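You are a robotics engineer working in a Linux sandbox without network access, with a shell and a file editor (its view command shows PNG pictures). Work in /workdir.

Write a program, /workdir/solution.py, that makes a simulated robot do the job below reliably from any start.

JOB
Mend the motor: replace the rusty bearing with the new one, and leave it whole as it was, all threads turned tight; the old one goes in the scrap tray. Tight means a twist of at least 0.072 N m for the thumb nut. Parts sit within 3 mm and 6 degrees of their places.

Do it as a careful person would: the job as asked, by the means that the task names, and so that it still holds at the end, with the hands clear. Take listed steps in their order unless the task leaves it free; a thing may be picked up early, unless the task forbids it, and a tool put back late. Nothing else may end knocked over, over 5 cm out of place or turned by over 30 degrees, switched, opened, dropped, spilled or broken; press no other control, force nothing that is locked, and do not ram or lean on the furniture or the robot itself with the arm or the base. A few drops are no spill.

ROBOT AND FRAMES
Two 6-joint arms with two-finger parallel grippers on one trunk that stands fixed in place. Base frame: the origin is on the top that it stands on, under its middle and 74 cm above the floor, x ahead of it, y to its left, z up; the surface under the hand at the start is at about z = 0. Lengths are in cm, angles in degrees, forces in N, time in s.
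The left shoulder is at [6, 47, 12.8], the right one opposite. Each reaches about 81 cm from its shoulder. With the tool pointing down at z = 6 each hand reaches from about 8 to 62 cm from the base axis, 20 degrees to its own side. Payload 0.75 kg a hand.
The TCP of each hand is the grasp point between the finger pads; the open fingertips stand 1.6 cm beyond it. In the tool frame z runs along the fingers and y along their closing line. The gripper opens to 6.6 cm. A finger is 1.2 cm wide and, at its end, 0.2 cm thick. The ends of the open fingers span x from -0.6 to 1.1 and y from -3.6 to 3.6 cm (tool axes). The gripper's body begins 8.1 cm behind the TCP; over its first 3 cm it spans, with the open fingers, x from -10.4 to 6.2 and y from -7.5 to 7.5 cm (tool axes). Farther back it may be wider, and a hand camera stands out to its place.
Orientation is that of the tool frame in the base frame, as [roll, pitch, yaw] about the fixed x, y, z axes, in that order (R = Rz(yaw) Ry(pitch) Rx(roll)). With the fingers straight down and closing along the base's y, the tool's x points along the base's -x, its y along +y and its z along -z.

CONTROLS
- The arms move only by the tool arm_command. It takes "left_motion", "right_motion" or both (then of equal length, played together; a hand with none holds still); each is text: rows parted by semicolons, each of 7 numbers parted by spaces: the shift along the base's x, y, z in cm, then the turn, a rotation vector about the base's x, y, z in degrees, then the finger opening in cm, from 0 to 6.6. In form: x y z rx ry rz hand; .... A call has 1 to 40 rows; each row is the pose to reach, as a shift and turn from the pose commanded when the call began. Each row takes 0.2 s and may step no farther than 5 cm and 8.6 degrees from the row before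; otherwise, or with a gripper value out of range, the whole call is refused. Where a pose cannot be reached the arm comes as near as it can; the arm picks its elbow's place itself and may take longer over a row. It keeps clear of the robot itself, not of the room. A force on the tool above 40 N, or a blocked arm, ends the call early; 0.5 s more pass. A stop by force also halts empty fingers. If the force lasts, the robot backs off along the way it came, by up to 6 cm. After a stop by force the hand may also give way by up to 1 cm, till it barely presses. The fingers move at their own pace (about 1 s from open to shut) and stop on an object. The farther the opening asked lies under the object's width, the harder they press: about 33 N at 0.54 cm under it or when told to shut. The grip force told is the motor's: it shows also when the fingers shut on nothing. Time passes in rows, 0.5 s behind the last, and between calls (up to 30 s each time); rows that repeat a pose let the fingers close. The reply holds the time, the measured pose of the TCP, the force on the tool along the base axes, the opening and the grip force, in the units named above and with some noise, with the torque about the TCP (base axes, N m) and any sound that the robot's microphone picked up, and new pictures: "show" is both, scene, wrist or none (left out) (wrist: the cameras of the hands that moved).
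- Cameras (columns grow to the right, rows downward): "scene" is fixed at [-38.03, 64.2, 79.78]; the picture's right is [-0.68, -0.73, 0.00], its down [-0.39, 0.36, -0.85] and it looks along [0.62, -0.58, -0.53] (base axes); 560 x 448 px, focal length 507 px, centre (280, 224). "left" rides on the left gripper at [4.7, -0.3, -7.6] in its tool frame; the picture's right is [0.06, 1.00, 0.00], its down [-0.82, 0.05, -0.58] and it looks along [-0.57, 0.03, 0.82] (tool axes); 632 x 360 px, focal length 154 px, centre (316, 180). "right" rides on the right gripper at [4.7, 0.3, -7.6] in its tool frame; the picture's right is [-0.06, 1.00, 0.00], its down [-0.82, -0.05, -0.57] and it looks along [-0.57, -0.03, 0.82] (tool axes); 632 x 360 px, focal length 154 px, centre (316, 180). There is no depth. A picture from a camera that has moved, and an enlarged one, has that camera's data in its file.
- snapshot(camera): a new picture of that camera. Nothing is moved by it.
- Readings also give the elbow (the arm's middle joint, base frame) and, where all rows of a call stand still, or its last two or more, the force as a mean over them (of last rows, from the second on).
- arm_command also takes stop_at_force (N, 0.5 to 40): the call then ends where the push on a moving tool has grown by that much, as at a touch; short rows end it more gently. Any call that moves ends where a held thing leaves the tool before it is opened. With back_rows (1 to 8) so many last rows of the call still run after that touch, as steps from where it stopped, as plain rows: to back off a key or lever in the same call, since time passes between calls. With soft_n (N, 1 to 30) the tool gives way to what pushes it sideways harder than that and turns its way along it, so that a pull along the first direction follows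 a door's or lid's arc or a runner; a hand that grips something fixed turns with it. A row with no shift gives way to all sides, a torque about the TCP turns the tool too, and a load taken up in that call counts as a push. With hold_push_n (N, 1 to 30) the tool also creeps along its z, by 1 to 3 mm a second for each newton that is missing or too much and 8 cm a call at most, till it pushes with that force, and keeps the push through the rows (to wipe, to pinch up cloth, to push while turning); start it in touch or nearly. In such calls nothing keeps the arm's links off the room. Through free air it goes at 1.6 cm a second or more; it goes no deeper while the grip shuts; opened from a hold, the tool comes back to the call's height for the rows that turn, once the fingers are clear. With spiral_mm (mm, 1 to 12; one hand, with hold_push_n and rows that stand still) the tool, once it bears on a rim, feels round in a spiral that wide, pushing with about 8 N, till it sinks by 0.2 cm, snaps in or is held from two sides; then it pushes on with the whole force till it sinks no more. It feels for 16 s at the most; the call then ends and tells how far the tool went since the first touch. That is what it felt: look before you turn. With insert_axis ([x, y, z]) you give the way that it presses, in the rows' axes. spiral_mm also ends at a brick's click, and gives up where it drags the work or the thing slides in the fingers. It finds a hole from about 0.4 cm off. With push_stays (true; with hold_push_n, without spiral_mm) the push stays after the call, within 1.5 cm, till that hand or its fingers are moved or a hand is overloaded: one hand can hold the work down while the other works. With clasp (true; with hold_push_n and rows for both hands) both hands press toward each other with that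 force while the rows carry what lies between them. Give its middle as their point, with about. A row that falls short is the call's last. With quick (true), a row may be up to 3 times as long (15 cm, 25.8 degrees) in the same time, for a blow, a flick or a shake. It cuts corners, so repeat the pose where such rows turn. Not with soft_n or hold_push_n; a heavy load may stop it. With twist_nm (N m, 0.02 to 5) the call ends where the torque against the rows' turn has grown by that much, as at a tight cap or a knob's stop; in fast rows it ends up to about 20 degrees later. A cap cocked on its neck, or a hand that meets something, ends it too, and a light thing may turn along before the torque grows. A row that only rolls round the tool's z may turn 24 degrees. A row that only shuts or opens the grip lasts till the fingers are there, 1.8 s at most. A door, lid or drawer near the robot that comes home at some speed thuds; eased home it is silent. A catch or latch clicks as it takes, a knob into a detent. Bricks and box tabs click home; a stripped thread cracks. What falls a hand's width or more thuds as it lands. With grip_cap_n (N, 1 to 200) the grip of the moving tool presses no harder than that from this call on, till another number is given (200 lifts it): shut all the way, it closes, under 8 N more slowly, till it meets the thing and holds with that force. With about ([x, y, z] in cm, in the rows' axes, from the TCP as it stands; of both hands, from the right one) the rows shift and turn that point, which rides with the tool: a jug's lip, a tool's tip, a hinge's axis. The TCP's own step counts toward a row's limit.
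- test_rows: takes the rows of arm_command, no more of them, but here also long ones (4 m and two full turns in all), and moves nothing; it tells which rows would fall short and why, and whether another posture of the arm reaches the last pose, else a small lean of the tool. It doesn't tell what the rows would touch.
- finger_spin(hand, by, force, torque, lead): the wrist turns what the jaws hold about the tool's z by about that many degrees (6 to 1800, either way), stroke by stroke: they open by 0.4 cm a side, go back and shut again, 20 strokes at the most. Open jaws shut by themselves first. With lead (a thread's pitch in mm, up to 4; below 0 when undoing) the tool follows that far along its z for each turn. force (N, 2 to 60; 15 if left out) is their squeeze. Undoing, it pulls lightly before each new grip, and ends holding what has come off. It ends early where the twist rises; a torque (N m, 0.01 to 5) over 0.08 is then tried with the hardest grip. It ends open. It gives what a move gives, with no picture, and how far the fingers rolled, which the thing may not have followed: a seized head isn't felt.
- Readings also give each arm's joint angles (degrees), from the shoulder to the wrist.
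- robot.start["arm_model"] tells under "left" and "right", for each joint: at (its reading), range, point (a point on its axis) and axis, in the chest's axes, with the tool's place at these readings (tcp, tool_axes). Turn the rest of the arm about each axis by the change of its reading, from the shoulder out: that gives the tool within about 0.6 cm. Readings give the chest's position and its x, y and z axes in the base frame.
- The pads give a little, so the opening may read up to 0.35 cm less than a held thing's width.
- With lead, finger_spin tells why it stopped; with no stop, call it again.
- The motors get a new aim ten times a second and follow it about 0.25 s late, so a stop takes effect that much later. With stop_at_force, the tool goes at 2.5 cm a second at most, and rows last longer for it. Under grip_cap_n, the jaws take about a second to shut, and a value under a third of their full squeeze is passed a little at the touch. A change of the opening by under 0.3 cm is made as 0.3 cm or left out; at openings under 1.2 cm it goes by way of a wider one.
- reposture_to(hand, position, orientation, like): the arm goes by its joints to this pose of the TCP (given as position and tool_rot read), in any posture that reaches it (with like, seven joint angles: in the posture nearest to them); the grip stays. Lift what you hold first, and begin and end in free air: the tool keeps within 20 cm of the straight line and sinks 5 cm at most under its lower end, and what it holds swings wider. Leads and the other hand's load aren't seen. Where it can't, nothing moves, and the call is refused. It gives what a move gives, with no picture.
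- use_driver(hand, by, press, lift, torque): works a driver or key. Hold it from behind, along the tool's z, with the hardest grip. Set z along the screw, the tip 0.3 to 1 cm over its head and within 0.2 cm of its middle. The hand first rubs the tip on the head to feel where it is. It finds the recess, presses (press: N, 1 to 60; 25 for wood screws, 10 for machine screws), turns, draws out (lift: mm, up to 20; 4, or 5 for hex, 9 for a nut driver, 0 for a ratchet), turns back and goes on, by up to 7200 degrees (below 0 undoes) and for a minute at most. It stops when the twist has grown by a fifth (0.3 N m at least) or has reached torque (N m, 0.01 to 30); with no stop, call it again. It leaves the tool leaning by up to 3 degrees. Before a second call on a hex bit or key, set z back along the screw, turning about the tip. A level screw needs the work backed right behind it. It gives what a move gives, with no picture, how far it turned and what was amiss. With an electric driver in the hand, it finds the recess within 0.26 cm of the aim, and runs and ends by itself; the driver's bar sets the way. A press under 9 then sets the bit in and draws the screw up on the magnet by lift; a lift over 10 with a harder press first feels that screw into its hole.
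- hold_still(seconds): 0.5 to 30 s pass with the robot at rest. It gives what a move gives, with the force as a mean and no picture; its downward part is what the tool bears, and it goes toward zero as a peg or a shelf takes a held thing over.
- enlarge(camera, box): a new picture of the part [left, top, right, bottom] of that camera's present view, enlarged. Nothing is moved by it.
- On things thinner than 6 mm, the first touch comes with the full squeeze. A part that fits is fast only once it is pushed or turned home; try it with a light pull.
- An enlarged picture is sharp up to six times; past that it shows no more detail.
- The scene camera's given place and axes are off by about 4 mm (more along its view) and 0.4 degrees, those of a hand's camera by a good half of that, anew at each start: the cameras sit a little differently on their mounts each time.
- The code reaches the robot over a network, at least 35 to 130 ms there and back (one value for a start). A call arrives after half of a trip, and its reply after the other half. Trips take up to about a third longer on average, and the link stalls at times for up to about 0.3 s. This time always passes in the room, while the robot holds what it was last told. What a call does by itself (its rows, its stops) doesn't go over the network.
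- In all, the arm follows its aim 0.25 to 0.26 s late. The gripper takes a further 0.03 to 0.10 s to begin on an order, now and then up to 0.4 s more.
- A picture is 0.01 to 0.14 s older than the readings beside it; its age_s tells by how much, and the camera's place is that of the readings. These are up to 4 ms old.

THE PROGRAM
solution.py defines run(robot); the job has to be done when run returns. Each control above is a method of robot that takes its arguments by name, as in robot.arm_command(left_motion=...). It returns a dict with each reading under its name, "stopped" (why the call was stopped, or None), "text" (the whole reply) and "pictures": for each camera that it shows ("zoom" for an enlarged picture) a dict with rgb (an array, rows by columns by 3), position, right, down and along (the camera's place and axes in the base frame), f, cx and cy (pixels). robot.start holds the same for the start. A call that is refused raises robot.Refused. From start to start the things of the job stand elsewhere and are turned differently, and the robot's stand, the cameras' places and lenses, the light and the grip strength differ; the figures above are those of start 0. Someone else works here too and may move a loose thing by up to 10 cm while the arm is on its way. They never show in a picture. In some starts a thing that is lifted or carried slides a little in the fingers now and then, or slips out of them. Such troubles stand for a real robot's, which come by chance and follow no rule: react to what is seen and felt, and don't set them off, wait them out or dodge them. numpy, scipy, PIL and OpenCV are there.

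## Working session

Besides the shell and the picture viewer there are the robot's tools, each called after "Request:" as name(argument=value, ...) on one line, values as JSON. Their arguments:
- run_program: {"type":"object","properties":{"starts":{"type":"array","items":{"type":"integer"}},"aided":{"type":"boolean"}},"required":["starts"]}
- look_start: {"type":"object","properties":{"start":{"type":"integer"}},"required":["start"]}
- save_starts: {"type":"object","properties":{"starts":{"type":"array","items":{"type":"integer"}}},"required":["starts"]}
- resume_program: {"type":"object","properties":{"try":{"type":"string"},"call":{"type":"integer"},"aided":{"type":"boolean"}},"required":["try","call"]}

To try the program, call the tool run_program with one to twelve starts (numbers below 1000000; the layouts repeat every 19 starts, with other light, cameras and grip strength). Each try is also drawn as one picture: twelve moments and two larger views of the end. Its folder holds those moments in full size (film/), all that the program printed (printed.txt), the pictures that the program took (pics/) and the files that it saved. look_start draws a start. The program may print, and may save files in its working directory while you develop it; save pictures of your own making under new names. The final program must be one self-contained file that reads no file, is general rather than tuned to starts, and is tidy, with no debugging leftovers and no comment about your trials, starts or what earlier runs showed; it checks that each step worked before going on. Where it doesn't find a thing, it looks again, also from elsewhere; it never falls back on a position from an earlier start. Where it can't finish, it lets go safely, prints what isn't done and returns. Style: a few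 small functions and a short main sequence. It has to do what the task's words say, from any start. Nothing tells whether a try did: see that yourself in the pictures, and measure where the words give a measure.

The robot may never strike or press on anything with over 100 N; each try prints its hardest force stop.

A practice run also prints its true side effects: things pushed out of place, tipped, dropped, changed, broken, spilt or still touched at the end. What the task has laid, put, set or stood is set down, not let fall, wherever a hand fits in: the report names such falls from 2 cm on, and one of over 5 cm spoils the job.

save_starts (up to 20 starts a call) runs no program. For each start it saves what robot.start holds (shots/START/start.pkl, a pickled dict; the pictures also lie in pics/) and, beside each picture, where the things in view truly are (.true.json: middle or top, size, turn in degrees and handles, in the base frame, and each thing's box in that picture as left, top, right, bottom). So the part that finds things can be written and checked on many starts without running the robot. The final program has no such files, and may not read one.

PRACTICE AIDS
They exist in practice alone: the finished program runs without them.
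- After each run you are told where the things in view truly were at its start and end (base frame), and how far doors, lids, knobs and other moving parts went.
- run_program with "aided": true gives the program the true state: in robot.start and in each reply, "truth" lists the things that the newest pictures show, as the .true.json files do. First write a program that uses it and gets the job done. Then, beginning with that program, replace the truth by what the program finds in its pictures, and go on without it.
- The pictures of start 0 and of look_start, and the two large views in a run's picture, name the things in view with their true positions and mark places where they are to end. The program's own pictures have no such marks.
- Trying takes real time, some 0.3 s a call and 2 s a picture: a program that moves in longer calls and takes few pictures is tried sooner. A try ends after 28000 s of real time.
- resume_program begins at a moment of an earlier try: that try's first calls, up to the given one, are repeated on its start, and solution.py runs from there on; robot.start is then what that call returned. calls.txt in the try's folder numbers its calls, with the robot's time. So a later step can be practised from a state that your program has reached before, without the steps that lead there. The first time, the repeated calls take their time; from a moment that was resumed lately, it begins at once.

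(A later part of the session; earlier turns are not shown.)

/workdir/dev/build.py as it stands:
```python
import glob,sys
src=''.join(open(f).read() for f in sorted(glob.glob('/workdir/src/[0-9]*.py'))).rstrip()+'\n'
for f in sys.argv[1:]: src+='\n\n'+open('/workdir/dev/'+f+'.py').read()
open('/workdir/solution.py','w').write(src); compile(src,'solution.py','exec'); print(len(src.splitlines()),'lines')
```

```bash
cd /workdir; ls; wc -l src/*; cat dev/b.sh; cat dev/x.py
```

```text
dev
pics
runs
shots
solution.py
src
start0
   73 src/1_geometry.py
  187 src/2_vision.py
   50 src/3_shapes.py
  232 src/4_arm.py
  180 src/5_bench.py
  335 src/6_parts.py
  245 src/7_job.py
   24 src/8_main.py
 1326 total
#!/bin/bash
# usage: b.sh [UNTIL] [run call] ; extra code in dev/x.py when X=1
cd /workdir; : > dev/opt.py
[ -n "$1" ] && [ "$1" != - ] && echo "UNTIL='$1'" >> dev/opt.py
[ -n "$2" ] && echo "RESUME=('$2',$3)" >> dev/opt.py
python3 dev/build.py hooks opt ${X:+x}
def undo(bench,nut):
    on_stud(bench,nut); arm=nut.arm; r=bench.robot
    def yaw():
        r.snapshot(camera=arm.side); return _truth(nut.name,nut.pose.p).split('yaw')[-1]
    grasp(nut,round_nut(nut)); a=arm.command[5]
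    for d in [1]*4+[-1]*6+[-4]*4+[-20]*3+[20,10,10]+[5]*18:
        a+=d; arm.send([np.r_[arm.command[:5],a]]*4); say('X','%.1f %.1f'%(a,arm.q[5]),arm.reply[arm.side+'_wrist_torque'][2],yaw(),'w%.2f'%arm.width,arm.pose.p)
    arm.relax(); arm.fingers(3); say('X',yaw())
041: first whole jobs (6,11,15). dev/l.sh RUN from to grep = compact log. Terminal box overhangs plate to -9.3 (modelled). Bearing jams if cocked >3deg at entry (13.0). L6 far nut: elbow hunts +-.5cm.
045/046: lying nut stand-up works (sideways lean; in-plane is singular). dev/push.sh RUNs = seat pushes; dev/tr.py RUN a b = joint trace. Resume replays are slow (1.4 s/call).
```

```bash
cd /workdir; cat src/1*.py src/2*.py src/3*.py
```

```text
"""Replaces the rusty bearing of the motor and puts the motor together again.

Lengths are in cm, angles in degrees, forces in N. The parts are found by fitting their outlines to the
pictures of the hand cameras; the same fit, on the whole motor, calibrates the arms.
"""
from contextlib import suppress
from itertools import product

import cv2
import numpy as np
from scipy.ndimage import distance_transform_edt, map_coordinates
from scipy.optimize import least_squares
from scipy.spatial.transform import Rotation

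X, Y, Z = np.eye(3)
norm = np.linalg.norm


class Trouble(Exception):
    """A step did not work."""


# ---------------------------------------------------------------- geometry

def rotation(vector):
    return Rotation.from_rotvec(vector, degrees=True).as_matrix()


def rotvec(R):
    return Rotation.from_matrix(R).as_rotvec(degrees=True)


def unit(v):
    return v / norm(v, axis=-1, keepdims=True)


def heading(v):
    return np.degrees(np.arctan2(v[1], v[0]))


def circle(radius, z, count):
    a = np.linspace(0, 2 * np.pi, count, endpoint=False)
    return np.c_[radius * np.cos(a), radius * np.sin(a), np.full(count, z)]


def pointing_down(yaw, lean=0):
    """The tool with its camera looking along yaw and its fingers leaning that way."""
    return rotation(yaw * Z) @ rotation((180 - lean) * Y)


class Pose:
    def __init__(self, p=(0, 0, 0), R=np.eye(3)):
        self.p, self.R = np.array(p, float), R

    def __call__(self, points):
        return np.asarray(points) @ self.R.T + self.p

    def __matmul__(self, other):
        return Pose(self(other.p), self.R @ other.R)

    def inverse(self):
        return Pose(-self.p @ self.R, self.R.T)

    def moved(self, shift=0, turn=(0, 0, 0)):
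        return Pose(self.p + shift, rotation(turn) @ self.R)

    def tilt(self):
        return np.degrees(np.arccos(np.clip(self.R[2, 2], -1, 1)))

    def upright(self, z=None):
        return Pose([*self.p[:2], self.p[2] if z is None else z], rotation(heading(self.R[:, 0]) * Z))


# ---------------------------------------------------------------- vision

class Shape:
    """The look of a thing, with its origin at the middle of its foot.

    rounds: cylinders (radius, bottom, top); boxes: (x from, x to, half width, bottom, top, turn about z);
    rings: further circles (x, y, radius, height); lines: further edges (from, to);
    bulk: cylinders (x, y, radius, bottom, top) that hide edges but show none;
    paint: circles (colour, radius, height) on which that colour shows; symmetry: its period about z, 0 if round.
    """

    def __init__(self, rounds=(), boxes=(), rings=(), lines=(), bulk=(), paint=(), symmetry=0):
        self.rounds, self.boxes, self.paint, self.symmetry = rounds, boxes, list(paint), symmetry
        self.rings = [*rings, *[(0, 0, r, z) for r, *ends in rounds for z in ends]]
        self.solids = [*bulk, *[(0, 0, *each) for each in rounds]]
        self.lines = [np.array(each, float) for each in lines]
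        for x0, x1, y, *ends, turn in boxes:
            for z in ends:
                corners = np.array([(x0, -y, z), (x1, -y, z), (x1, y, z), (x0, y, z)]) @ rotation(turn * Z).T
                self.lines += [corners[[k - 1, k]] for k in range(4)]
        self.rims = np.vstack([*self.lines, *[circle(r, z, 12) + (x, y, 0) for x, y, r, z in self.rings]])
        self.radius, self.height = norm(self.rims[:, :2], axis=1).max(), self.rims[:, 2].max()

    def outline(self, eye, gap):
        """Points on the edges that show from the eye, and the edges' directions there."""
        points, tangents, lines = [], [], list(self.lines)
        for x, y, r, z in self.rings:
            ring = circle(1, 0, max(12, int(2 * np.pi * r / gap)))
            points.append(r * ring + (x, y, z))
            tangents.append(np.cross(Z, ring))
        for r, bottom, top in self.rounds:
            if norm(eye[:2]) > 1.3 * r:
                for side in (-1, 1):
                    flank = r * rotation((heading(eye) + side * np.degrees(np.arccos(r / norm(eye[:2])))) * Z) @ X
                    lines.append([flank + bottom * Z, flank + top * Z])
        for a, b in lines:
            count = max(1, int(norm(b - a) / gap))
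            points.append(a + (b - a) * (np.arange(count)[:, None] + .5) / count)
            tangents.append(np.tile(unit(b - a), (count, 1)))
        points, tangents = np.vstack(points), np.vstack(tangents)
        seen = ~self.hides(points, eye)
        return points[seen], tangents[seen]

    def hides(self, points, eye):
        ray, hidden, skin = eye - points + 1e-9, np.zeros(len(points), bool), .01
        for x, y, r, bottom, top in self.solids:
            span = np.sort(np.clip(([bottom + skin, top - skin] - points[:, 2:]) / ray[:, 2:], 0, 1))
            flat = points[:, :2] - (x, y)
            nearest = np.clip(-(flat * ray[:, :2]).sum(1) / (ray[:, :2] ** 2).sum(1), *span.T)
            hidden |= (span[:, 0] < span[:, 1]) & (norm(flat + nearest[:, None] * ray[:, :2], axis=1) < r - skin)
        for x0, x1, y, bottom, top, turn in self.boxes:
            R = rotation(turn * Z)
            walls = np.array([[(x0 + skin, skin - y, bottom + skin)], [(x1 - skin, y - skin, top - skin)]])
            enter, leave = np.sort((walls - points @ R) / (ray @ R), axis=0)
            hidden |= np.maximum(enter.max(1), 0) < np.minimum(leave.min(1), 1)
        return hidden


def colour_masks(rgb):
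    hue, sat, val = cv2.cvtColor(cv2.blur(rgb, (2, 2)).astype(np.float32) / 255, cv2.COLOR_RGB2HSV).transpose(2, 0, 1)
    table = (hue > 68) & (hue < 165) & (sat > .12) & (val > .2)
    if table.any():
        table &= (sat > .6 * np.median(sat[table])) & (val > .5 * np.median(val[table]))
    masks = dict(table=table, thing=~table, red=((hue > 335) | (hue < 22)) & (sat > .3),
                 gold=(hue > 26) & (hue < 60) & (sat > .55), pale=(sat < .42) & (val > .25) & ~table,
                 dark=(sat < .45) & (val < .55) & ~table)
    return {name: mask.astype(np.float32) for name, mask in masks.items()}


def camera_pose(picture):
    return Pose(picture['position'], np.array([picture['right'], picture['down'], picture['along']]).T)


class View:
    """A picture taken from a known pose; hulls are point sets whose convex hulls block the sight."""

    def __init__(self, picture, camera, hulls=()):
        self.rgb, self.camera, self.f = picture['rgb'], camera, picture['f']
        self.centre = np.array([picture['cx'], picture['cy']]) - .5
        self.colours = colour_masks(self.rgb)
        self.image = cv2.GaussianBlur(16 * np.sqrt(self.rgb.astype(np.float32) + 6), (0, 0), .8)
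        self.free = self.outside(hulls)
        gx, gy = cv2.Sobel(self.image, -1, 1, 0) / 8, cv2.Sobel(self.image, -1, 0, 1) / 8
        directions = np.dstack([(gx * gx - gy * gy).sum(2), 2 * (gx * gy).sum(2)])
        self.grain = cv2.GaussianBlur(directions * (self.free / ((gx * gx + gy * gy).sum(2) + 12))[..., None], (0, 0), 2)

    def project(self, points):
        local = (points - self.camera.p) @ self.camera.R
        return self.centre + self.f * local[..., :2] / np.maximum(local[..., 2:], .1)

    def outside(self, hulls):
        covered = np.zeros(self.rgb.shape[:2], np.uint8)
        for hull in hulls:
            cv2.fillConvexPoly(covered, cv2.convexHull(self.project(hull).astype(np.int32)), 1)
        return 1 - cv2.dilate(covered, np.ones((7, 7), np.uint8)).astype(np.float32)

    def pixel_size(self, point):
        return max((point - self.camera.p) @ self.camera.R[:, 2], 1) / self.f

    def deeper(self, pose, depth):
        """The pose, shifted along the line of sight."""
        return pose.moved(depth * unit(pose.p - self.camera.p))

    def edges(self, shape, pose, pixels_apart):
        """Outline points of the shape, their pixels and the outline's normals in the picture."""
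        points, tangents = shape.outline(pose.inverse()(self.camera.p), pixels_apart * self.pixel_size(pose.p))
        pixels = self.project(pose(points))
        along = self.project(pose(points + 1e-3 * tangents)) - pixels
        keep = norm(along, axis=1) > .4 * np.median(norm(along, axis=1))
        return points[keep], pixels[keep], unit(along[keep])[:, ::-1] * (1, -1)

    def painted(self, paint, pose, shifts=np.zeros((1, 3))):
        """For each shift of the pose, how well the least fitting circle of paint shows its colour."""
        shares = [np.ones(len(shifts))]
        for colour, radius, z in paint:
            pixels = self.project(pose(circle(radius, z, 12)) + shifts[:, None])
            free = sample(self.free, pixels)
            shares.append((sample(self.colours[colour], pixels) * free).sum(1) / np.maximum(free.sum(1), 3))
        return np.min(shares, axis=0)


def merit(found):
    return found[1]


def sample(image, pixels):
    rows = np.array_split(pixels.astype(np.float32), len(pixels) // 30000 + 1)
    return np.concatenate([cv2.remap(image, part[..., 0], part[..., 1], cv2.INTER_LINEAR) for part in rows])


def search(view, shape, start, span, turns=(0,), avoid=()):
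    """Slides the shape level by up to span; gives the pose that fits the picture best, and its score."""
    step = max(2.5 * view.pixel_size(start.p), span / 150)
    ticks = np.arange(-(span // step), span // step + 1) * step
    grid = np.stack(np.meshgrid(ticks, ticks, [0]), -1).reshape(-1, 3)
    grid = grid[norm(grid, axis=1) <= span]
    for place in avoid:
        grid = grid[norm((start.p + grid - place)[:, :2], axis=1) > shape.radius + .7]
    colour, best = view.painted(shape.paint, start, grid), (start, 0)
    likely = np.argsort(-colour, kind='stable')[:4000]
    for turn in turns:
        trial = start.moved(turn=turn * Z)
        points, _, n = view.edges(shape, trial.moved(grid[likely[0]] if span > 10 else 0), 8)
        grain = sample(view.grain, view.project(trial(points) + grid[likely, None]))
        score = (grain * np.c_[n[:, 0] ** 2 - n[:, 1] ** 2, 2 * n[:, 0] * n[:, 1]]).sum(2).mean(1)
        score *= .2 + .8 * colour[likely]
        best = max(best, (trial.moved(grid[likely[score.argmax()]]), score.max()), key=merit)
    return best


def nearest_edges(view, pixels, normals, reach):
    """Along each normal: the distance to the likeliest edge, its weight, and whether the sight is free."""
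    steps = np.arange(-reach - 1, reach + 1.1, .5)
    line = pixels[:, None] + normals[:, None] * steps[:, None]
    profile = sum(sample(view.image, line + k * normals[:, None, ::-1] * (1, -1)) for k in (-1.2, 0, 1.2)) / 3
    slope, steps = norm(profile[:, 2:] - profile[:, :-2], axis=2), steps[2:-2]
    a, b, c = slope[:, :-2], slope[:, 1:-1], slope[:, 2:]
    peak = (b >= a) & (b > c)
    pick = np.arange(len(pixels)), (np.sqrt(b) * peak * np.exp(-(steps / reach) ** 2)).argmax(1)
    distance = steps[pick[1]] + np.clip(.25 * (a - c)[pick] / np.minimum((a - 2 * b + c)[pick], -1e-6), -.5, .5)
    free = sample(view.free, line[:, [0, -1]]).min(1) > .99
    return distance, free * peak[pick] * np.clip(b[pick] / 8, 0, 1) ** 2, free


def refine(view, shape, pose, slack, reaches=(8, 6, 4, 3, 2, 2)):
    """Pulls the outline onto the picture's edges; slack is how freely it shifts along and turns about each axis.

    Gives the pose and the share of the outline that lies on edges.
    """
    def posed(x):
        return pose.moved(x[:3], x[3:])

    x, prior = np.zeros(6), np.diag(1 / np.square(slack))
    for reach in reaches:
        points, pixels, normals = view.edges(shape, posed(x), 4)
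        distance, weight, free = nearest_edges(view, pixels, normals, reach)
        J = np.stack([((view.project(posed(x + d)(points)) - pixels) * normals).sum(1) / 1e-3
                      for d in 1e-3 * np.eye(6)], 1)
        change = np.zeros(6)
        for _ in range(6):
            w = weight / (1 + (3 * (distance - J @ change) / reach) ** 2) ** 2 / 4
            change = np.linalg.solve(J.T @ (J * w[:, None]) + prior, J.T @ (w * distance) - prior @ x)
        x = x + change
    fitting = (abs(distance - J @ change) < 1) & (weight > .1)
    return posed(x), fitting.sum() / max(free.sum(), .4 * len(points))


# ---------------------------------------------------------------- what things look like

THIRDS = (0, 120, 240)
STUD_CIRCLE = 5.4
SHAFT_TOP = 17.0
COWL_SEAT = 9.22
NUT_SEAT = 11.6
TRAY_FLOOR = .4
GRILLE = 8.58

COWL = Shape([(6.68, 0, GRILLE), (1.5, GRILLE, 10.08)], rings=[(0, 0, 5.94, GRILLE)],
             paint=[('dark', 6.3, GRILLE)])
PLATE = Shape(boxes=[(-8.57, 8.57, 8.57, 0, .76, 0)], bulk=[(0, 0, 6.68, .7, COWL_SEAT + GRILLE)])
TERMINAL_BOX = Shape(boxes=[(-9.4, -6, 3.3, 0, 8.4, 0)])
MOTOR = Shape([(r, COWL_SEAT + bottom, COWL_SEAT + top) for r, bottom, top in COWL.rounds], PLATE.boxes,
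              [(x, y, r, COWL_SEAT + z) for x, y, r, z in COWL.rings[:-4]], bulk=[(0, 0, 6.3, .7, COWL_SEAT)],
              paint=[('dark', 6.3, COWL_SEAT + GRILLE), ('thing', 7, .76)], symmetry=90)
COLLAR = Shape([(1.0, .05, 1.2)], rings=[(0, 0, .43, 1.2)], paint=[('red', .72, 1.2)])
FAN = Shape([(5.2, 0, .2), (1.094, .2, 2.19)], [(2.4, 5.1, .088, .2, 1.17, a) for a in range(0, 360, 45)],
            [(0, 0, .425, 2.19)], paint=[('pale', 4, .2)], symmetry=45)
NUT = Shape([(.825, .61, 1.82), (.57, 0, .61)], rings=[(0, 0, .284, z) for z in (0, 1.82)], paint=[('gold', .55, 1.4)])
SHIELD = Shape([(4.65, .45, 1), (2.12, 1, 2.89)],
               [(*box, a) for box in ((4.5, 6.11, .61, .45, 1), (2.1, 4.3, .1, 1, 1.15)) for a in THIRDS],
               [(0, 0, .68, 2.89), (0, 0, 3.825, 1), *[(x, y, .3, z) for x, y, z in circle(STUD_CIRCLE, 1, 3)]],
               paint=[('pale', 3.4, 1)], symmetry=120)
RACES = dict(rounds=[(1.6, .06, 1.6)], rings=[(0, 0, r, 1.6) for r in (.615, .896, 1.305)], bulk=[(0, 0, .45, 1.6, 5.6)])
NEW_BEARING = Shape(**RACES, paint=[('red', 1.1, 1.6)])
OLD_BEARING = Shape(**RACES, paint=[('thing', 1.1, 1.6)])
TRAY = Shape(boxes=[(-6.5, 6.5, 5, 0, 2.8, 0)], paint=[('gold', 3.5, 2.8)], symmetry=180)
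TRUNK, MAST = Shape([(4.5, 0, 12.5)]), Shape(boxes=[(-14, 1.5, 2, 0, 30, 0)])


def studs(turn):
    return circle(STUD_CIRCLE, 0, 3) @ rotation(turn * Z).T


def fingertips(width):
    lines = []
    for side in (-1, 1):
        near, far, outer, up_far, up_near = np.array([
            (.89, 0, 1.64), (-.115, 0, 1.64), (.89, .155, 1.64), (-.39, 0, 0), (1.11, .55, .6)]) + width / 2 * Y
        lines += [np.array(ends) * (1, side, 1) for ends in ((near, far), (far, up_far), (near, outer), (outer, up_near))]
    return Shape(lines=lines)


def finger_hull(width, side):
    sections = (1.7, (-.15, .92), .2), (-4, (-1.2, 2.3), 2.4), (-6.5, (-2, 2.5), 4)
    return np.array([(x, side * (width / 2 + y), z) for z, xs, thick in sections for x in xs for y in (0, thick)])
```

```bash
cd /workdir; cat src/4*.py src/5*.py
```

```text
# ---------------------------------------------------------------- the arms

UPPER_ARM, FOREARM, HAND = np.array([5.955, 0, 30]), 30, 19.97
STIFFNESS = np.array([43, 265, 227, 10.4, 37, 10.4])    # of the joints, in N m per radian
REACH, UTMOST = 57.5, 59.3                              # how far the wrist goes from the shoulder: with ease, at most
WIDE = 6.6
PAD, TIP_CORNER = np.array([.33, 0, 1.05]), np.array([.89, 0, 1.64])
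HAND_BODY = np.array([*product((-2.4, 0, 2.4), np.linspace(-7.5, 7.5, 7), [-8.1]),    # rail
                      *product((4, 6.2), (-1, 1), [-7.3]),                            # camera
                      *product((-5, -7.7, -10.4), (-2.2, 0, 2.2), [-10]),             # housing
                      *product((-3.3, 3.3), (-3.3, 3.3), (-15, -20))])                # wrist


class Arm:
    """One arm. Its joints are soft and have play, so it is commanded in joint steps that allow for both."""

    def __init__(self, robot, side):
        self.robot, self.side, start = robot, side, robot.start
        self.shoulder = np.round(np.add(start['chest position'], start['arm_model'][side]['point'][1]), 1)
        self.inward = -np.sign(self.shoulder[1])
        self.lens = start['pictures'][side]
        self.offsets = np.zeros(6)    # the true joint angles less their readings
        self.opening, self.load = WIDE, None
        self.read(start)
        self.given_mount = self.mount = self.forward(self.q).inverse() @ camera_pose(self.lens)
        self.resync()

    # ---- kinematics

    def forward(self, q):
        upper = rotation(q[0] * Z) @ rotation(q[1] * Y)
        fore = upper @ rotation((q[2] - 90) * Y)
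        hand = fore @ Rotation.from_euler('XYX', q[3:], degrees=True).as_matrix()
        return Pose(self.shoulder + upper @ UPPER_ARM + FOREARM * fore[:, 0] + HAND * hand[:, 0], hand @ rotation(90 * Y))

    def inverse(self, pose):
        wrist, upper = pose(-HAND * Z) - self.shoulder, norm(UPPER_ARM)
        bend = np.arccos(np.clip((wrist @ wrist - upper ** 2 - FOREARM ** 2) / (2 * upper * FOREARM), -1, 1))
        rise = np.arctan2(norm(wrist[:2]), wrist[2]) - np.arctan2(FOREARM * np.sin(bend), upper + FOREARM * np.cos(bend))
        crook = np.arctan2(UPPER_ARM[0], UPPER_ARM[2])
        q = heading(wrist), np.degrees(rise - crook), np.degrees(bend + crook)
        hand = (rotation(q[0] * Z) @ rotation((q[1] + q[2] - 90) * Y)).T @ pose.R @ rotation(-90 * Y)
        return np.r_[q, Rotation.from_matrix(hand).as_euler('XYX', degrees=True)]

    def jacobian(self):
        """How the TCP shifts, in cm, for a degree of each joint."""
        return np.array([self.forward(self.q + d).p - self.forward(self.q).p for d in 1e-3 * np.eye(6)]).T / 1e-3

    @property
    def pose(self):
        return self.forward(self.q + self.offsets)

    def radius(self, point):
        return norm((point - self.shoulder)[:2])

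    def bearing(self, point):
        return heading(point - self.shoulder)

    def polar(self, radius, bearing, z):
        return self.shoulder * (1, 1, 0) + rotation(bearing * Z) @ (radius, 0, z)

    def comfortable(self, pose, reach=REACH):
        """Whether the pose is in reach with the wrist bent down and the elbow not leaning out to where the wall is."""
        q = self.inverse(pose)
        elbow_out = -self.inward * UPPER_ARM[2] * np.sin(np.radians(q[:2])).prod()
        return norm(pose(-HAND * Z) - self.shoulder) <= reach and elbow_out < 5 and q[4] > 12 and abs(q[3]) < 115

    def eased(self, pose, reach):
        """The pose, leaned by as little as makes it comfortable."""
        across = unit(np.cross(Z, pose.p - self.shoulder))
        for lean in sorted(range(-50, 51), key=abs):
            if self.comfortable(pose.moved(turn=lean * across), reach):
                return pose.moved(turn=lean * across)
        raise Trouble('a place is out of reach')

    # ---- commands

    def read(self, reply):
        self.reply, self.width = reply, reply[self.side + '_width']
        self.q = np.delete(reply[self.side + '_joint angles'], 2) * (self.inward, 1, 1, self.inward, 1, self.inward)
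        self.q += np.linalg.pinv(self.jacobian()) @ (reply[self.side + '_position'] - self.forward(self.q).p)

    def resync(self):
        """Makes the commanded pose a known one: the present reading."""
        self.read(self.robot.hold_still(seconds=.5))
        self.command, self.slack = self.q, np.array([0, 1, 1, 0, 0, 0])
        position, orientation, like = (list(self.reply[self.side + key]) for key in ('_position', '_tool_rot', '_joint angles'))
        try:
            self.read(self.robot.reposture_to(hand=self.side, position=position, orientation=orientation, like=like))
        except self.robot.Refused:
            pass

    def lead(self, q, slack):
        """How far the command stands from joints at q that have taken up their play (slack: -1 to 1 for each)."""
        radius = self.radius(self.forward(q).p)
        sag = np.array([0, .35 + .014 * radius, .35, 0, 0, 0])
        return slack * np.array([.1, .13 + .014 * radius, .17, .08, .1, .15]) - sag

    def send(self, commands, may_stop=False, **options):
        """Plays joint commands as rows; gives the reply."""
        for first in range(0, len(commands), 40):
            chunk, origin = commands[first:first + 40], self.forward(self.command)
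            rows = [(*(pose.p - origin.p), *rotvec(pose.R @ origin.R.T), self.opening) for pose in map(self.forward, chunk)]
            motion = ';'.join(' '.join(f'{value:.3f}' for value in row) for row in rows)
            reply = self.robot.arm_command(**{self.side + '_motion': motion}, **options)
            self.command = chunk[-1]
            self.read(reply)
            if reply['stopped'] or 'hold_push_n' in options:
                self.resync()
            if reply['stopped']:
                if may_stop:
                    break
                raise Trouble(reply['stopped'])
        return reply

    def steps(self, a, b, shift=3, turn=5):
        """Joint angles from a (left out) to b, no more than shift and turn apart at the tool."""
        start, end = self.forward(a), self.forward(b)
        count = int(max(norm(end.p - start.p) / shift, norm(rotvec(end.R @ start.R.T)) / turn, abs(b[5] - a[5]) / 24) + .999)
        return list(np.linspace(a, b, max(count, 1) + 1)[1:])

    def follow(self, path):
        """Takes the joints along a path of readings."""
        q, commands = self.q, [self.command]
        for target in path:
            slack = np.clip(self.slack + (target - q) / .03, -1, 1)
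            command = commands[-1] + target - q + self.lead(target, slack) - self.lead(q, self.slack)
            commands += self.steps(commands[-1], command, 4.5, 8)
            q, self.slack = target, slack
        self.send(commands[1:])

    def line(self, target, step=3, reach=UTMOST):
        """Moves the tool to the target: straight on short ways, round the shoulder on long ones."""
        start = self.pose
        ends = np.array([(self.radius(end.p), self.bearing(end.p), end.p[2], self.inverse(end)[5]) for end in (start, target)])
        leans = [rotation(-bearing * Z) @ end.R @ rotation(-roll * Z) for end, (_, bearing, _, roll) in zip((start, target), ends)]
        turn, path = rotvec(leans[1] @ leans[0].T), []
        count = int(max(norm(target.p - start.p) / step, norm(turn) / 5, np.ptp(ends[:, [1, 3]], axis=0).sum() / 7)) + 1
        for share in np.linspace(0, 1, count + 1)[1:]:
            radius, bearing, z, roll = ends[0] + share * (ends[1] - ends[0])
            R = rotation(bearing * Z) @ rotation(share * turn) @ leans[0] @ rotation(roll * Z)
            path.append(self.inverse(self.eased(Pose(self.polar(radius, bearing, z), R), reach)) - self.offsets)
        self.follow(path)

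    def go(self, target, within=.06):
        """Moves to a near pose and settles on it by the joints that have least friction."""
        if norm(target.p - self.pose.p) > .6 or norm(rotvec(target.R @ self.pose.R.T)) > 1.5:
            self.line(target, step=1.5)
        for _ in range(9):
            error, touching = target.p - self.pose.p, self.reply[self.side + '_contact_force'][2] > 12
            if norm(error) > 2 or touching and error[2] < -.6:
                raise Trouble('the hand met something')
            if touching and error[2] < .2:
                target, error[2] = target.moved((.2 - error[2]) * Z), .2
            joints = [0, 4] if abs(error[2]) < within + .08 else [0, 4, 2]
            if len(joints) == 2 and norm(error[:2]) < within:
                return
            J = self.jacobian()[:len(joints), joints]
            turns = J.T @ np.linalg.solve(J @ J.T + .002 * np.eye(len(joints)), error[:len(joints)])
            turns[norm(J, axis=0) * abs(turns) < within / 2] = 0
            self.follow([self.q + .85 * turns @ np.eye(6)[joints]])

    def travel(self, target, level):
        """Goes up until the TCP is at level, across, and down to the target."""
        start = self.pose
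        if norm((target.p - start.p)[:2]) > 3 or norm(rotvec(target.R @ start.R.T)) > 25:
            ends = [Pose([*pose.p[:2], max(level, pose.p[2])], pose.R) for pose in (start, target)]
            way = [ends[0]]
            if abs(self.bearing(start.p) - self.bearing(target.p)) > 15:
                radius = min(self.radius(start.p), self.radius(target.p), 33 + HAND * norm(target.R[:2, 2]))
                way += [Pose(self.polar(radius, self.bearing(end.p), end.p[2]), end.R) for end in ends]
            for pose in [*way, ends[1]]:
                if norm(pose.p - self.pose.p) > 1.5 or norm(rotvec(pose.R @ self.pose.R.T)) > 25:
                    self.line(pose, reach=REACH)
        self.line(target, reach=REACH)

    def strain(self, target, force):
        """Commands the target and, on top, what bends the joints' springs by that upward force."""
        q, bend = self.inverse(target) - self.offsets, np.degrees(np.degrees(self.jacobian()[2]) / 100 * force / STIFFNESS)
        self.slack = np.sign(bend) * (0, 1, 1, 0, 1, 0)
        return self.send(self.steps(self.command, q + bend + self.lead(q, self.slack), .5, 1.5), may_stop=force < 0)

    def relax(self):
        """Takes all strain off the joints, where they stand."""
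        self.slack = np.zeros(6)
        self.send(self.steps(self.command, self.q + self.lead(self.q, self.slack), 1, 2))

    def roll(self, angle, pace=24, **options):
        """Turns the last joint alone to that reading, by pace degrees a row."""
        self.send(self.steps(self.command, np.r_[self.command[:5], angle], turn=pace), **options)

    def fingers(self, opening):
        self.opening = opening
        self.send([self.command])

    def push_down(self, force, seek=False):
        """Lowers the tool until it pushes with the force; with seek it feels for a hole on the way."""
        options = dict(spiral_mm=4) if seek else {}
        self.send([self.command] * (3 if seek else 12), may_stop=True, hold_push_n=force, insert_axis=[0, 0, -1], **options)

    # ---- the hand's camera

    def view(self, points=None):
        """A new picture, enlarged about the points if any are given."""
        if points is None:
            picture = self.robot.snapshot(camera=self.side)['pictures'][self.side]
        else:
            local, size = (self.pose @ self.mount).inverse()(points), np.array(self.lens['rgb'].shape[1::-1])
            pixels = (self.lens['cx'], self.lens['cy']) + self.lens['f'] * local[:, :2] / np.maximum(local[:, 2:], 1)
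            low, high = np.clip(pixels.min(0), 0, size), np.clip(pixels.max(0), 0, size)
            half = size * max(1 / 6, *((high - low) / size)) / 2
            middle = np.clip((low + high) / 2, half, size - half)
            box = [int(round(value)) for value in (*(middle - half), *(middle + half))]
            picture = self.robot.enlarge(camera=self.side, box=box)['pictures']['zoom']
        self.q = self.inverse(camera_pose(picture) @ self.given_mount.inverse())
        return View(picture, self.pose @ self.mount, [self.pose(finger_hull(self.width, side)) for side in (-1, 1)])

    def view_of(self, shape, pose, margin):
        return self.view(pose(np.vstack([circle(shape.radius + margin, z, 12) for z in (0, shape.height)])))

    def calibrate_mount(self):
        """Finds where the camera sits on the hand from the look of the fingertips; tells whether it did."""
        tips = fingertips(self.width)
        view = self.view(self.pose(np.vstack(tips.lines) * (1, 1.25, 1)))
        view = View(dict(rgb=view.rgb, f=view.f, cx=view.centre[0] + .5, cy=view.centre[1] + .5), self.given_mount)
        pose, _ = max((search(view, tips, view.deeper(Pose(), depth), .9) for depth in np.arange(-.8, .81, .1)), key=merit)
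        pose, share = refine(view, tips, pose, (.3, .3, .3, .2, .2, .2))
        if share > .7:
            self.mount = pose.inverse() @ self.given_mount
        return share > .7


# ---------------------------------------------------------------- the bench

LEVEL = 22.5    # the height of the TCP at which empty fingers pass over the whole motor
MOTOR_KEYS = np.vstack([circle(10, 0, 4), circle(6.7, COWL_SEAT + GRILLE, 4)])


def fit_motor(view, guess):
    """The pose of the closed motor in a picture whose camera may be some degrees off, and how well it fits."""
    height, best = COWL_SEAT + GRILLE, (guess, 0)
    for tilt, depth in product([np.zeros(3), *circle(6, 0, 6)], (0, -1, 1, -2, 2, -3, 3)):
        tilted = Pose(guess(height * Z), guess.R).moved(turn=tilt) @ Pose(-GRILLE * Z)
        top = search(view, COWL, view.deeper(tilted, depth), 6.5)[0](GRILLE * Z)
        plate, _ = search(view, PLATE, Pose(top - height * Z, guess.R), 3, turns=range(-12, 13, 3))
        up = unit(top - plate.p)
        rough = Pose(top - height * up, plate.R).moved(turn=np.degrees(np.cross(Z, up)))
        best = max(best, refine(view, MOTOR, rough, (2, 2, 2, 5, 5, 5)), key=merit)
        if best[1] > .8:
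            break
    return best


def solve_calibration(arms, sights, guess):
    """Sets the arms' joint offsets to agree with the sights (arm, readings, motor in the camera's frame).

    Gives the motor's pose and each sight's remaining error.
    """
    def motor(x):
        return guess.moved((*x[:2], 0), x[2] * Z)

    def errors(x):
        offsets = dict(zip(arms, x[3:].reshape(-1, 6)))
        return np.array([unit((arm.forward(q + offsets[arm]) @ arm.mount).inverse()(motor(x)(MOTOR_KEYS))) - unit(seen(MOTOR_KEYS))
                         for arm, q, seen in sights]).reshape(len(sights), -1) / .002

    spread = np.r_[3, 3, 6, np.tile([1, 1, 1.5, 2.5, 2.5, 2.5], len(arms))]
    x = least_squares(lambda x: np.r_[x / spread, errors(x).ravel()], np.zeros(len(spread)), loss='soft_l1').x
    for arm, offsets in zip(arms, x[3:].reshape(-1, 6)):
        arm.offsets = offsets
    return motor(x), np.sqrt(np.mean(errors(x) ** 2, axis=1))


class Bench:
    """The two arms, the motor's place, and a map of how high things may stand on the table."""

    CELL = .5
    CELLS = np.stack(np.meshgrid(np.arange(-30, 75, CELL), np.arange(-65, 65, CELL), [0], indexing='ij'), -1)[:, :, 0]

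    def __init__(self, robot):
        self.robot, self.arms = robot, [Arm(robot, side) for side in ('left', 'right')]
        self.active, self.motor, self.views, self.heights, self.things = self.arms[0], None, [], None, {}

    def add(self, *things):
        self.things.update({thing.name: thing for thing in things})
        self.heights = self.cleared_of(things)

    def rest(self):
        """Takes the active arm out of the way."""
        arm = self.active
        home = Pose(arm.polar(30, 10 * arm.inward, 31), pointing_down(10 * arm.inward))
        if norm(home.p - arm.pose.p) > 5:
            arm.travel(home, LEVEL + 6)

    def use(self, arm):
        """Makes the arm the active one; a stop of the other may have changed its commanded pose."""
        if arm is not self.active:
            self.rest()
            self.active = arm
            arm.resync()
        return arm

    def scene_view(self):
        picture = self.robot.snapshot(camera='scene')['pictures']['scene']
        return View(picture, camera_pose(picture))

    def overview(self, arm, bearing, radius=33):
        """Looks down from high up, in a direction from the shoulder that counts towards the middle of the table."""
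        bearing *= arm.inward
        self.use(arm).travel(Pose(arm.polar(radius, bearing, 31), pointing_down(bearing)), 31)
        return arm.view()

    def survey(self):
        """Looks over the whole table and maps where it is bare."""
        self.views = [self.overview(arm, bearing) for arm in self.arms for bearing in (100, 55, 10)] + [self.scene_view()]
        self.heights = np.full(self.CELLS.shape[:2], 30.)
        for view in self.views:
            bare = cv2.erode(view.colours['table'] * view.free, np.ones((3, 3)))
            for z in range(0, 30, 2):
                seen = sample(bare, view.project(self.CELLS + z * Z)) > .99
                self.heights[seen] = np.minimum(self.heights[seen], z)
        self.heights = self.cleared_of(self.things.values())

    def distances(self, point):
        return norm((self.CELLS - point)[..., :2], axis=2)

    def footprint(self, shape, pose):
        cells, local = self.distances(pose.p) < shape.radius + 2, pose.inverse()
        cells[cells] = shape.hides(local(self.CELLS[cells] - 2 * Z), local(pose.p + 1000 * Z))
        return cells

    def cleared_of(self, things):
        """The map without those of the things that are on the table."""
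        heights, beside_motor = self.heights.copy(), self.distances(self.motor.p) > 10
        for thing in things:
            if not thing.on_motor():
                heights[beside_motor & (self.distances(thing.pose.p) < thing.shape.radius + 2)] = 0
        return heights

    def relief(self, *without):
        """The map with the motor as it is now and the known things drawn in at their last places, but for some."""
        heights, around = self.cleared_of(without), self.distances(self.motor.p)
        heights = np.select([around < 1, around < 6.4, around < 12.5], [SHAFT_TOP, 13.5, np.minimum(heights, COWL_SEAT)], heights)
        others = [(thing.shape, thing.pose) for thing in self.things.values() if thing not in without]
        for shape, pose in [(TRUNK, Pose()), (MAST, Pose()), (PLATE, self.motor), (TERMINAL_BOX, self.motor), *others]:
            heights = np.maximum(heights, (pose.p[2] + shape.height) * self.footprint(shape, pose))
        return heights

    def feeler(self, heights, opening):
        """A function that tells how far the points of a hand in some pose stay outside all that stands on the map."""
        free, corner, size = np.arange(.5, 32) > heights[..., None], self.CELLS[0, 0] + Z / 2, (self.CELL, self.CELL, 1)
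        field = distance_transform_edt(free, size) - distance_transform_edt(~free, size)
        hand = np.vstack([HAND_BODY, finger_hull(opening, -1), finger_hull(opening, 1)])
        return lambda tool: map_coordinates(field, ((tool(hand) - corner) / size).T, order=1, mode='nearest')

    def nearest(self, *poses):
        """The arm that best reaches all the poses."""
        return min(self.arms, key=lambda arm: max(arm.radius(pose.p) for pose in poses))

    def parking_cells(self, arm, leeway=0):
        """Where the arm can set things down and, with no leeway, still get them if they are moved."""
        radii = self.distances(arm.shoulder)
        return (radii > 25 - leeway) & (radii < 47 + leeway) & (self.CELLS[..., 1] > -44)

    def roomiest(self):
        """Of the arms that reach the motor about equally well, the one with more room to park its parts."""
        least = min(arm.radius(self.motor.p) for arm in self.arms)
        room = self.CELL * distance_transform_edt(self.heights == 0) > 8
        return max((arm for arm in self.arms if arm.radius(self.motor.p) < least + 4),
                   key=lambda arm: (room & self.parking_cells(arm)).sum())

    def candidates(self, shape, turns=(0,)):
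        """Poses on the table that look like the shape in the overviews, the likeliest first."""
        found = [search(view, shape, Pose((20, 0, 0)), 55, turns) for view in self.views]
        poses = []
        for pose, _ in sorted(found, key=lambda one: -sum(s for other, s in found if norm(other.p - one[0].p) < 4) - one[1]):
            if all(norm(pose.p - other.p) > 4 for other in poses):
                poses.append(pose)
        return poses

    def calibrate(self):
        """Finds the motor and, from how it looks to the hands, the errors of their cameras and joints."""
        for arm in reversed(self.arms):
            if not any(self.overview(arm, bearing) and arm.calibrate_mount() for bearing in (25, 50, 75)):
                raise Trouble('the fingertips were not seen')
        self.views = [self.overview(arm, bearing) for arm in self.arms for bearing in (55, 10)] + [self.scene_view()]
        for guess in self.candidates(MOTOR, turns=range(-45, 45, 10)):
            self.motor, sights = guess, []
            if all(self.sight_motor(arm, sights) for arm in self.arms):
                return
        raise Trouble('the motor was not found')

    def sight_motor(self, arm, sights):
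        """Adds sights of the motor from several postures; tells whether enough of them fit together."""
        radius, bearing, wanted = arm.radius(self.motor.p), arm.bearing(self.motor.p), len(sights) + 4
        for back, swing, z, yaw, lean in ((12, 0, 32, 0, 0), (9, -12, 31, 45, 0), (9, 12, 31, -45, 0), (4, 0, 25, 0, 15),
                                          (14, -8, 30, 20, 0), (14, 8, 30, -20, 0), (7, 0, 29, 0, 10)):
            place = arm.polar(min(radius - back, 52 - back + lean / 3), bearing + swing, z)
            self.use(arm).line(Pose(place, pointing_down(bearing + swing + yaw, lean)), reach=REACH)
            view = arm.view(self.motor(np.vstack([circle(15, 0, 12), circle(9.5, 19, 12)])))
            seen, share = fit_motor(view, self.motor)
            if share > .72:
                sights.append((arm, arm.q, view.camera.inverse() @ seen))
                self.motor, errors = solve_calibration(self.arms, sights, self.motor)
                if len(sights) > 2 and errors.max() > 3:
                    del sights[errors.argmax()]
                    self.motor, _ = solve_calibration(self.arms, sights, self.motor)
            if len(sights) == wanted:
                break
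        return len(sights) >= wanted - 1
```

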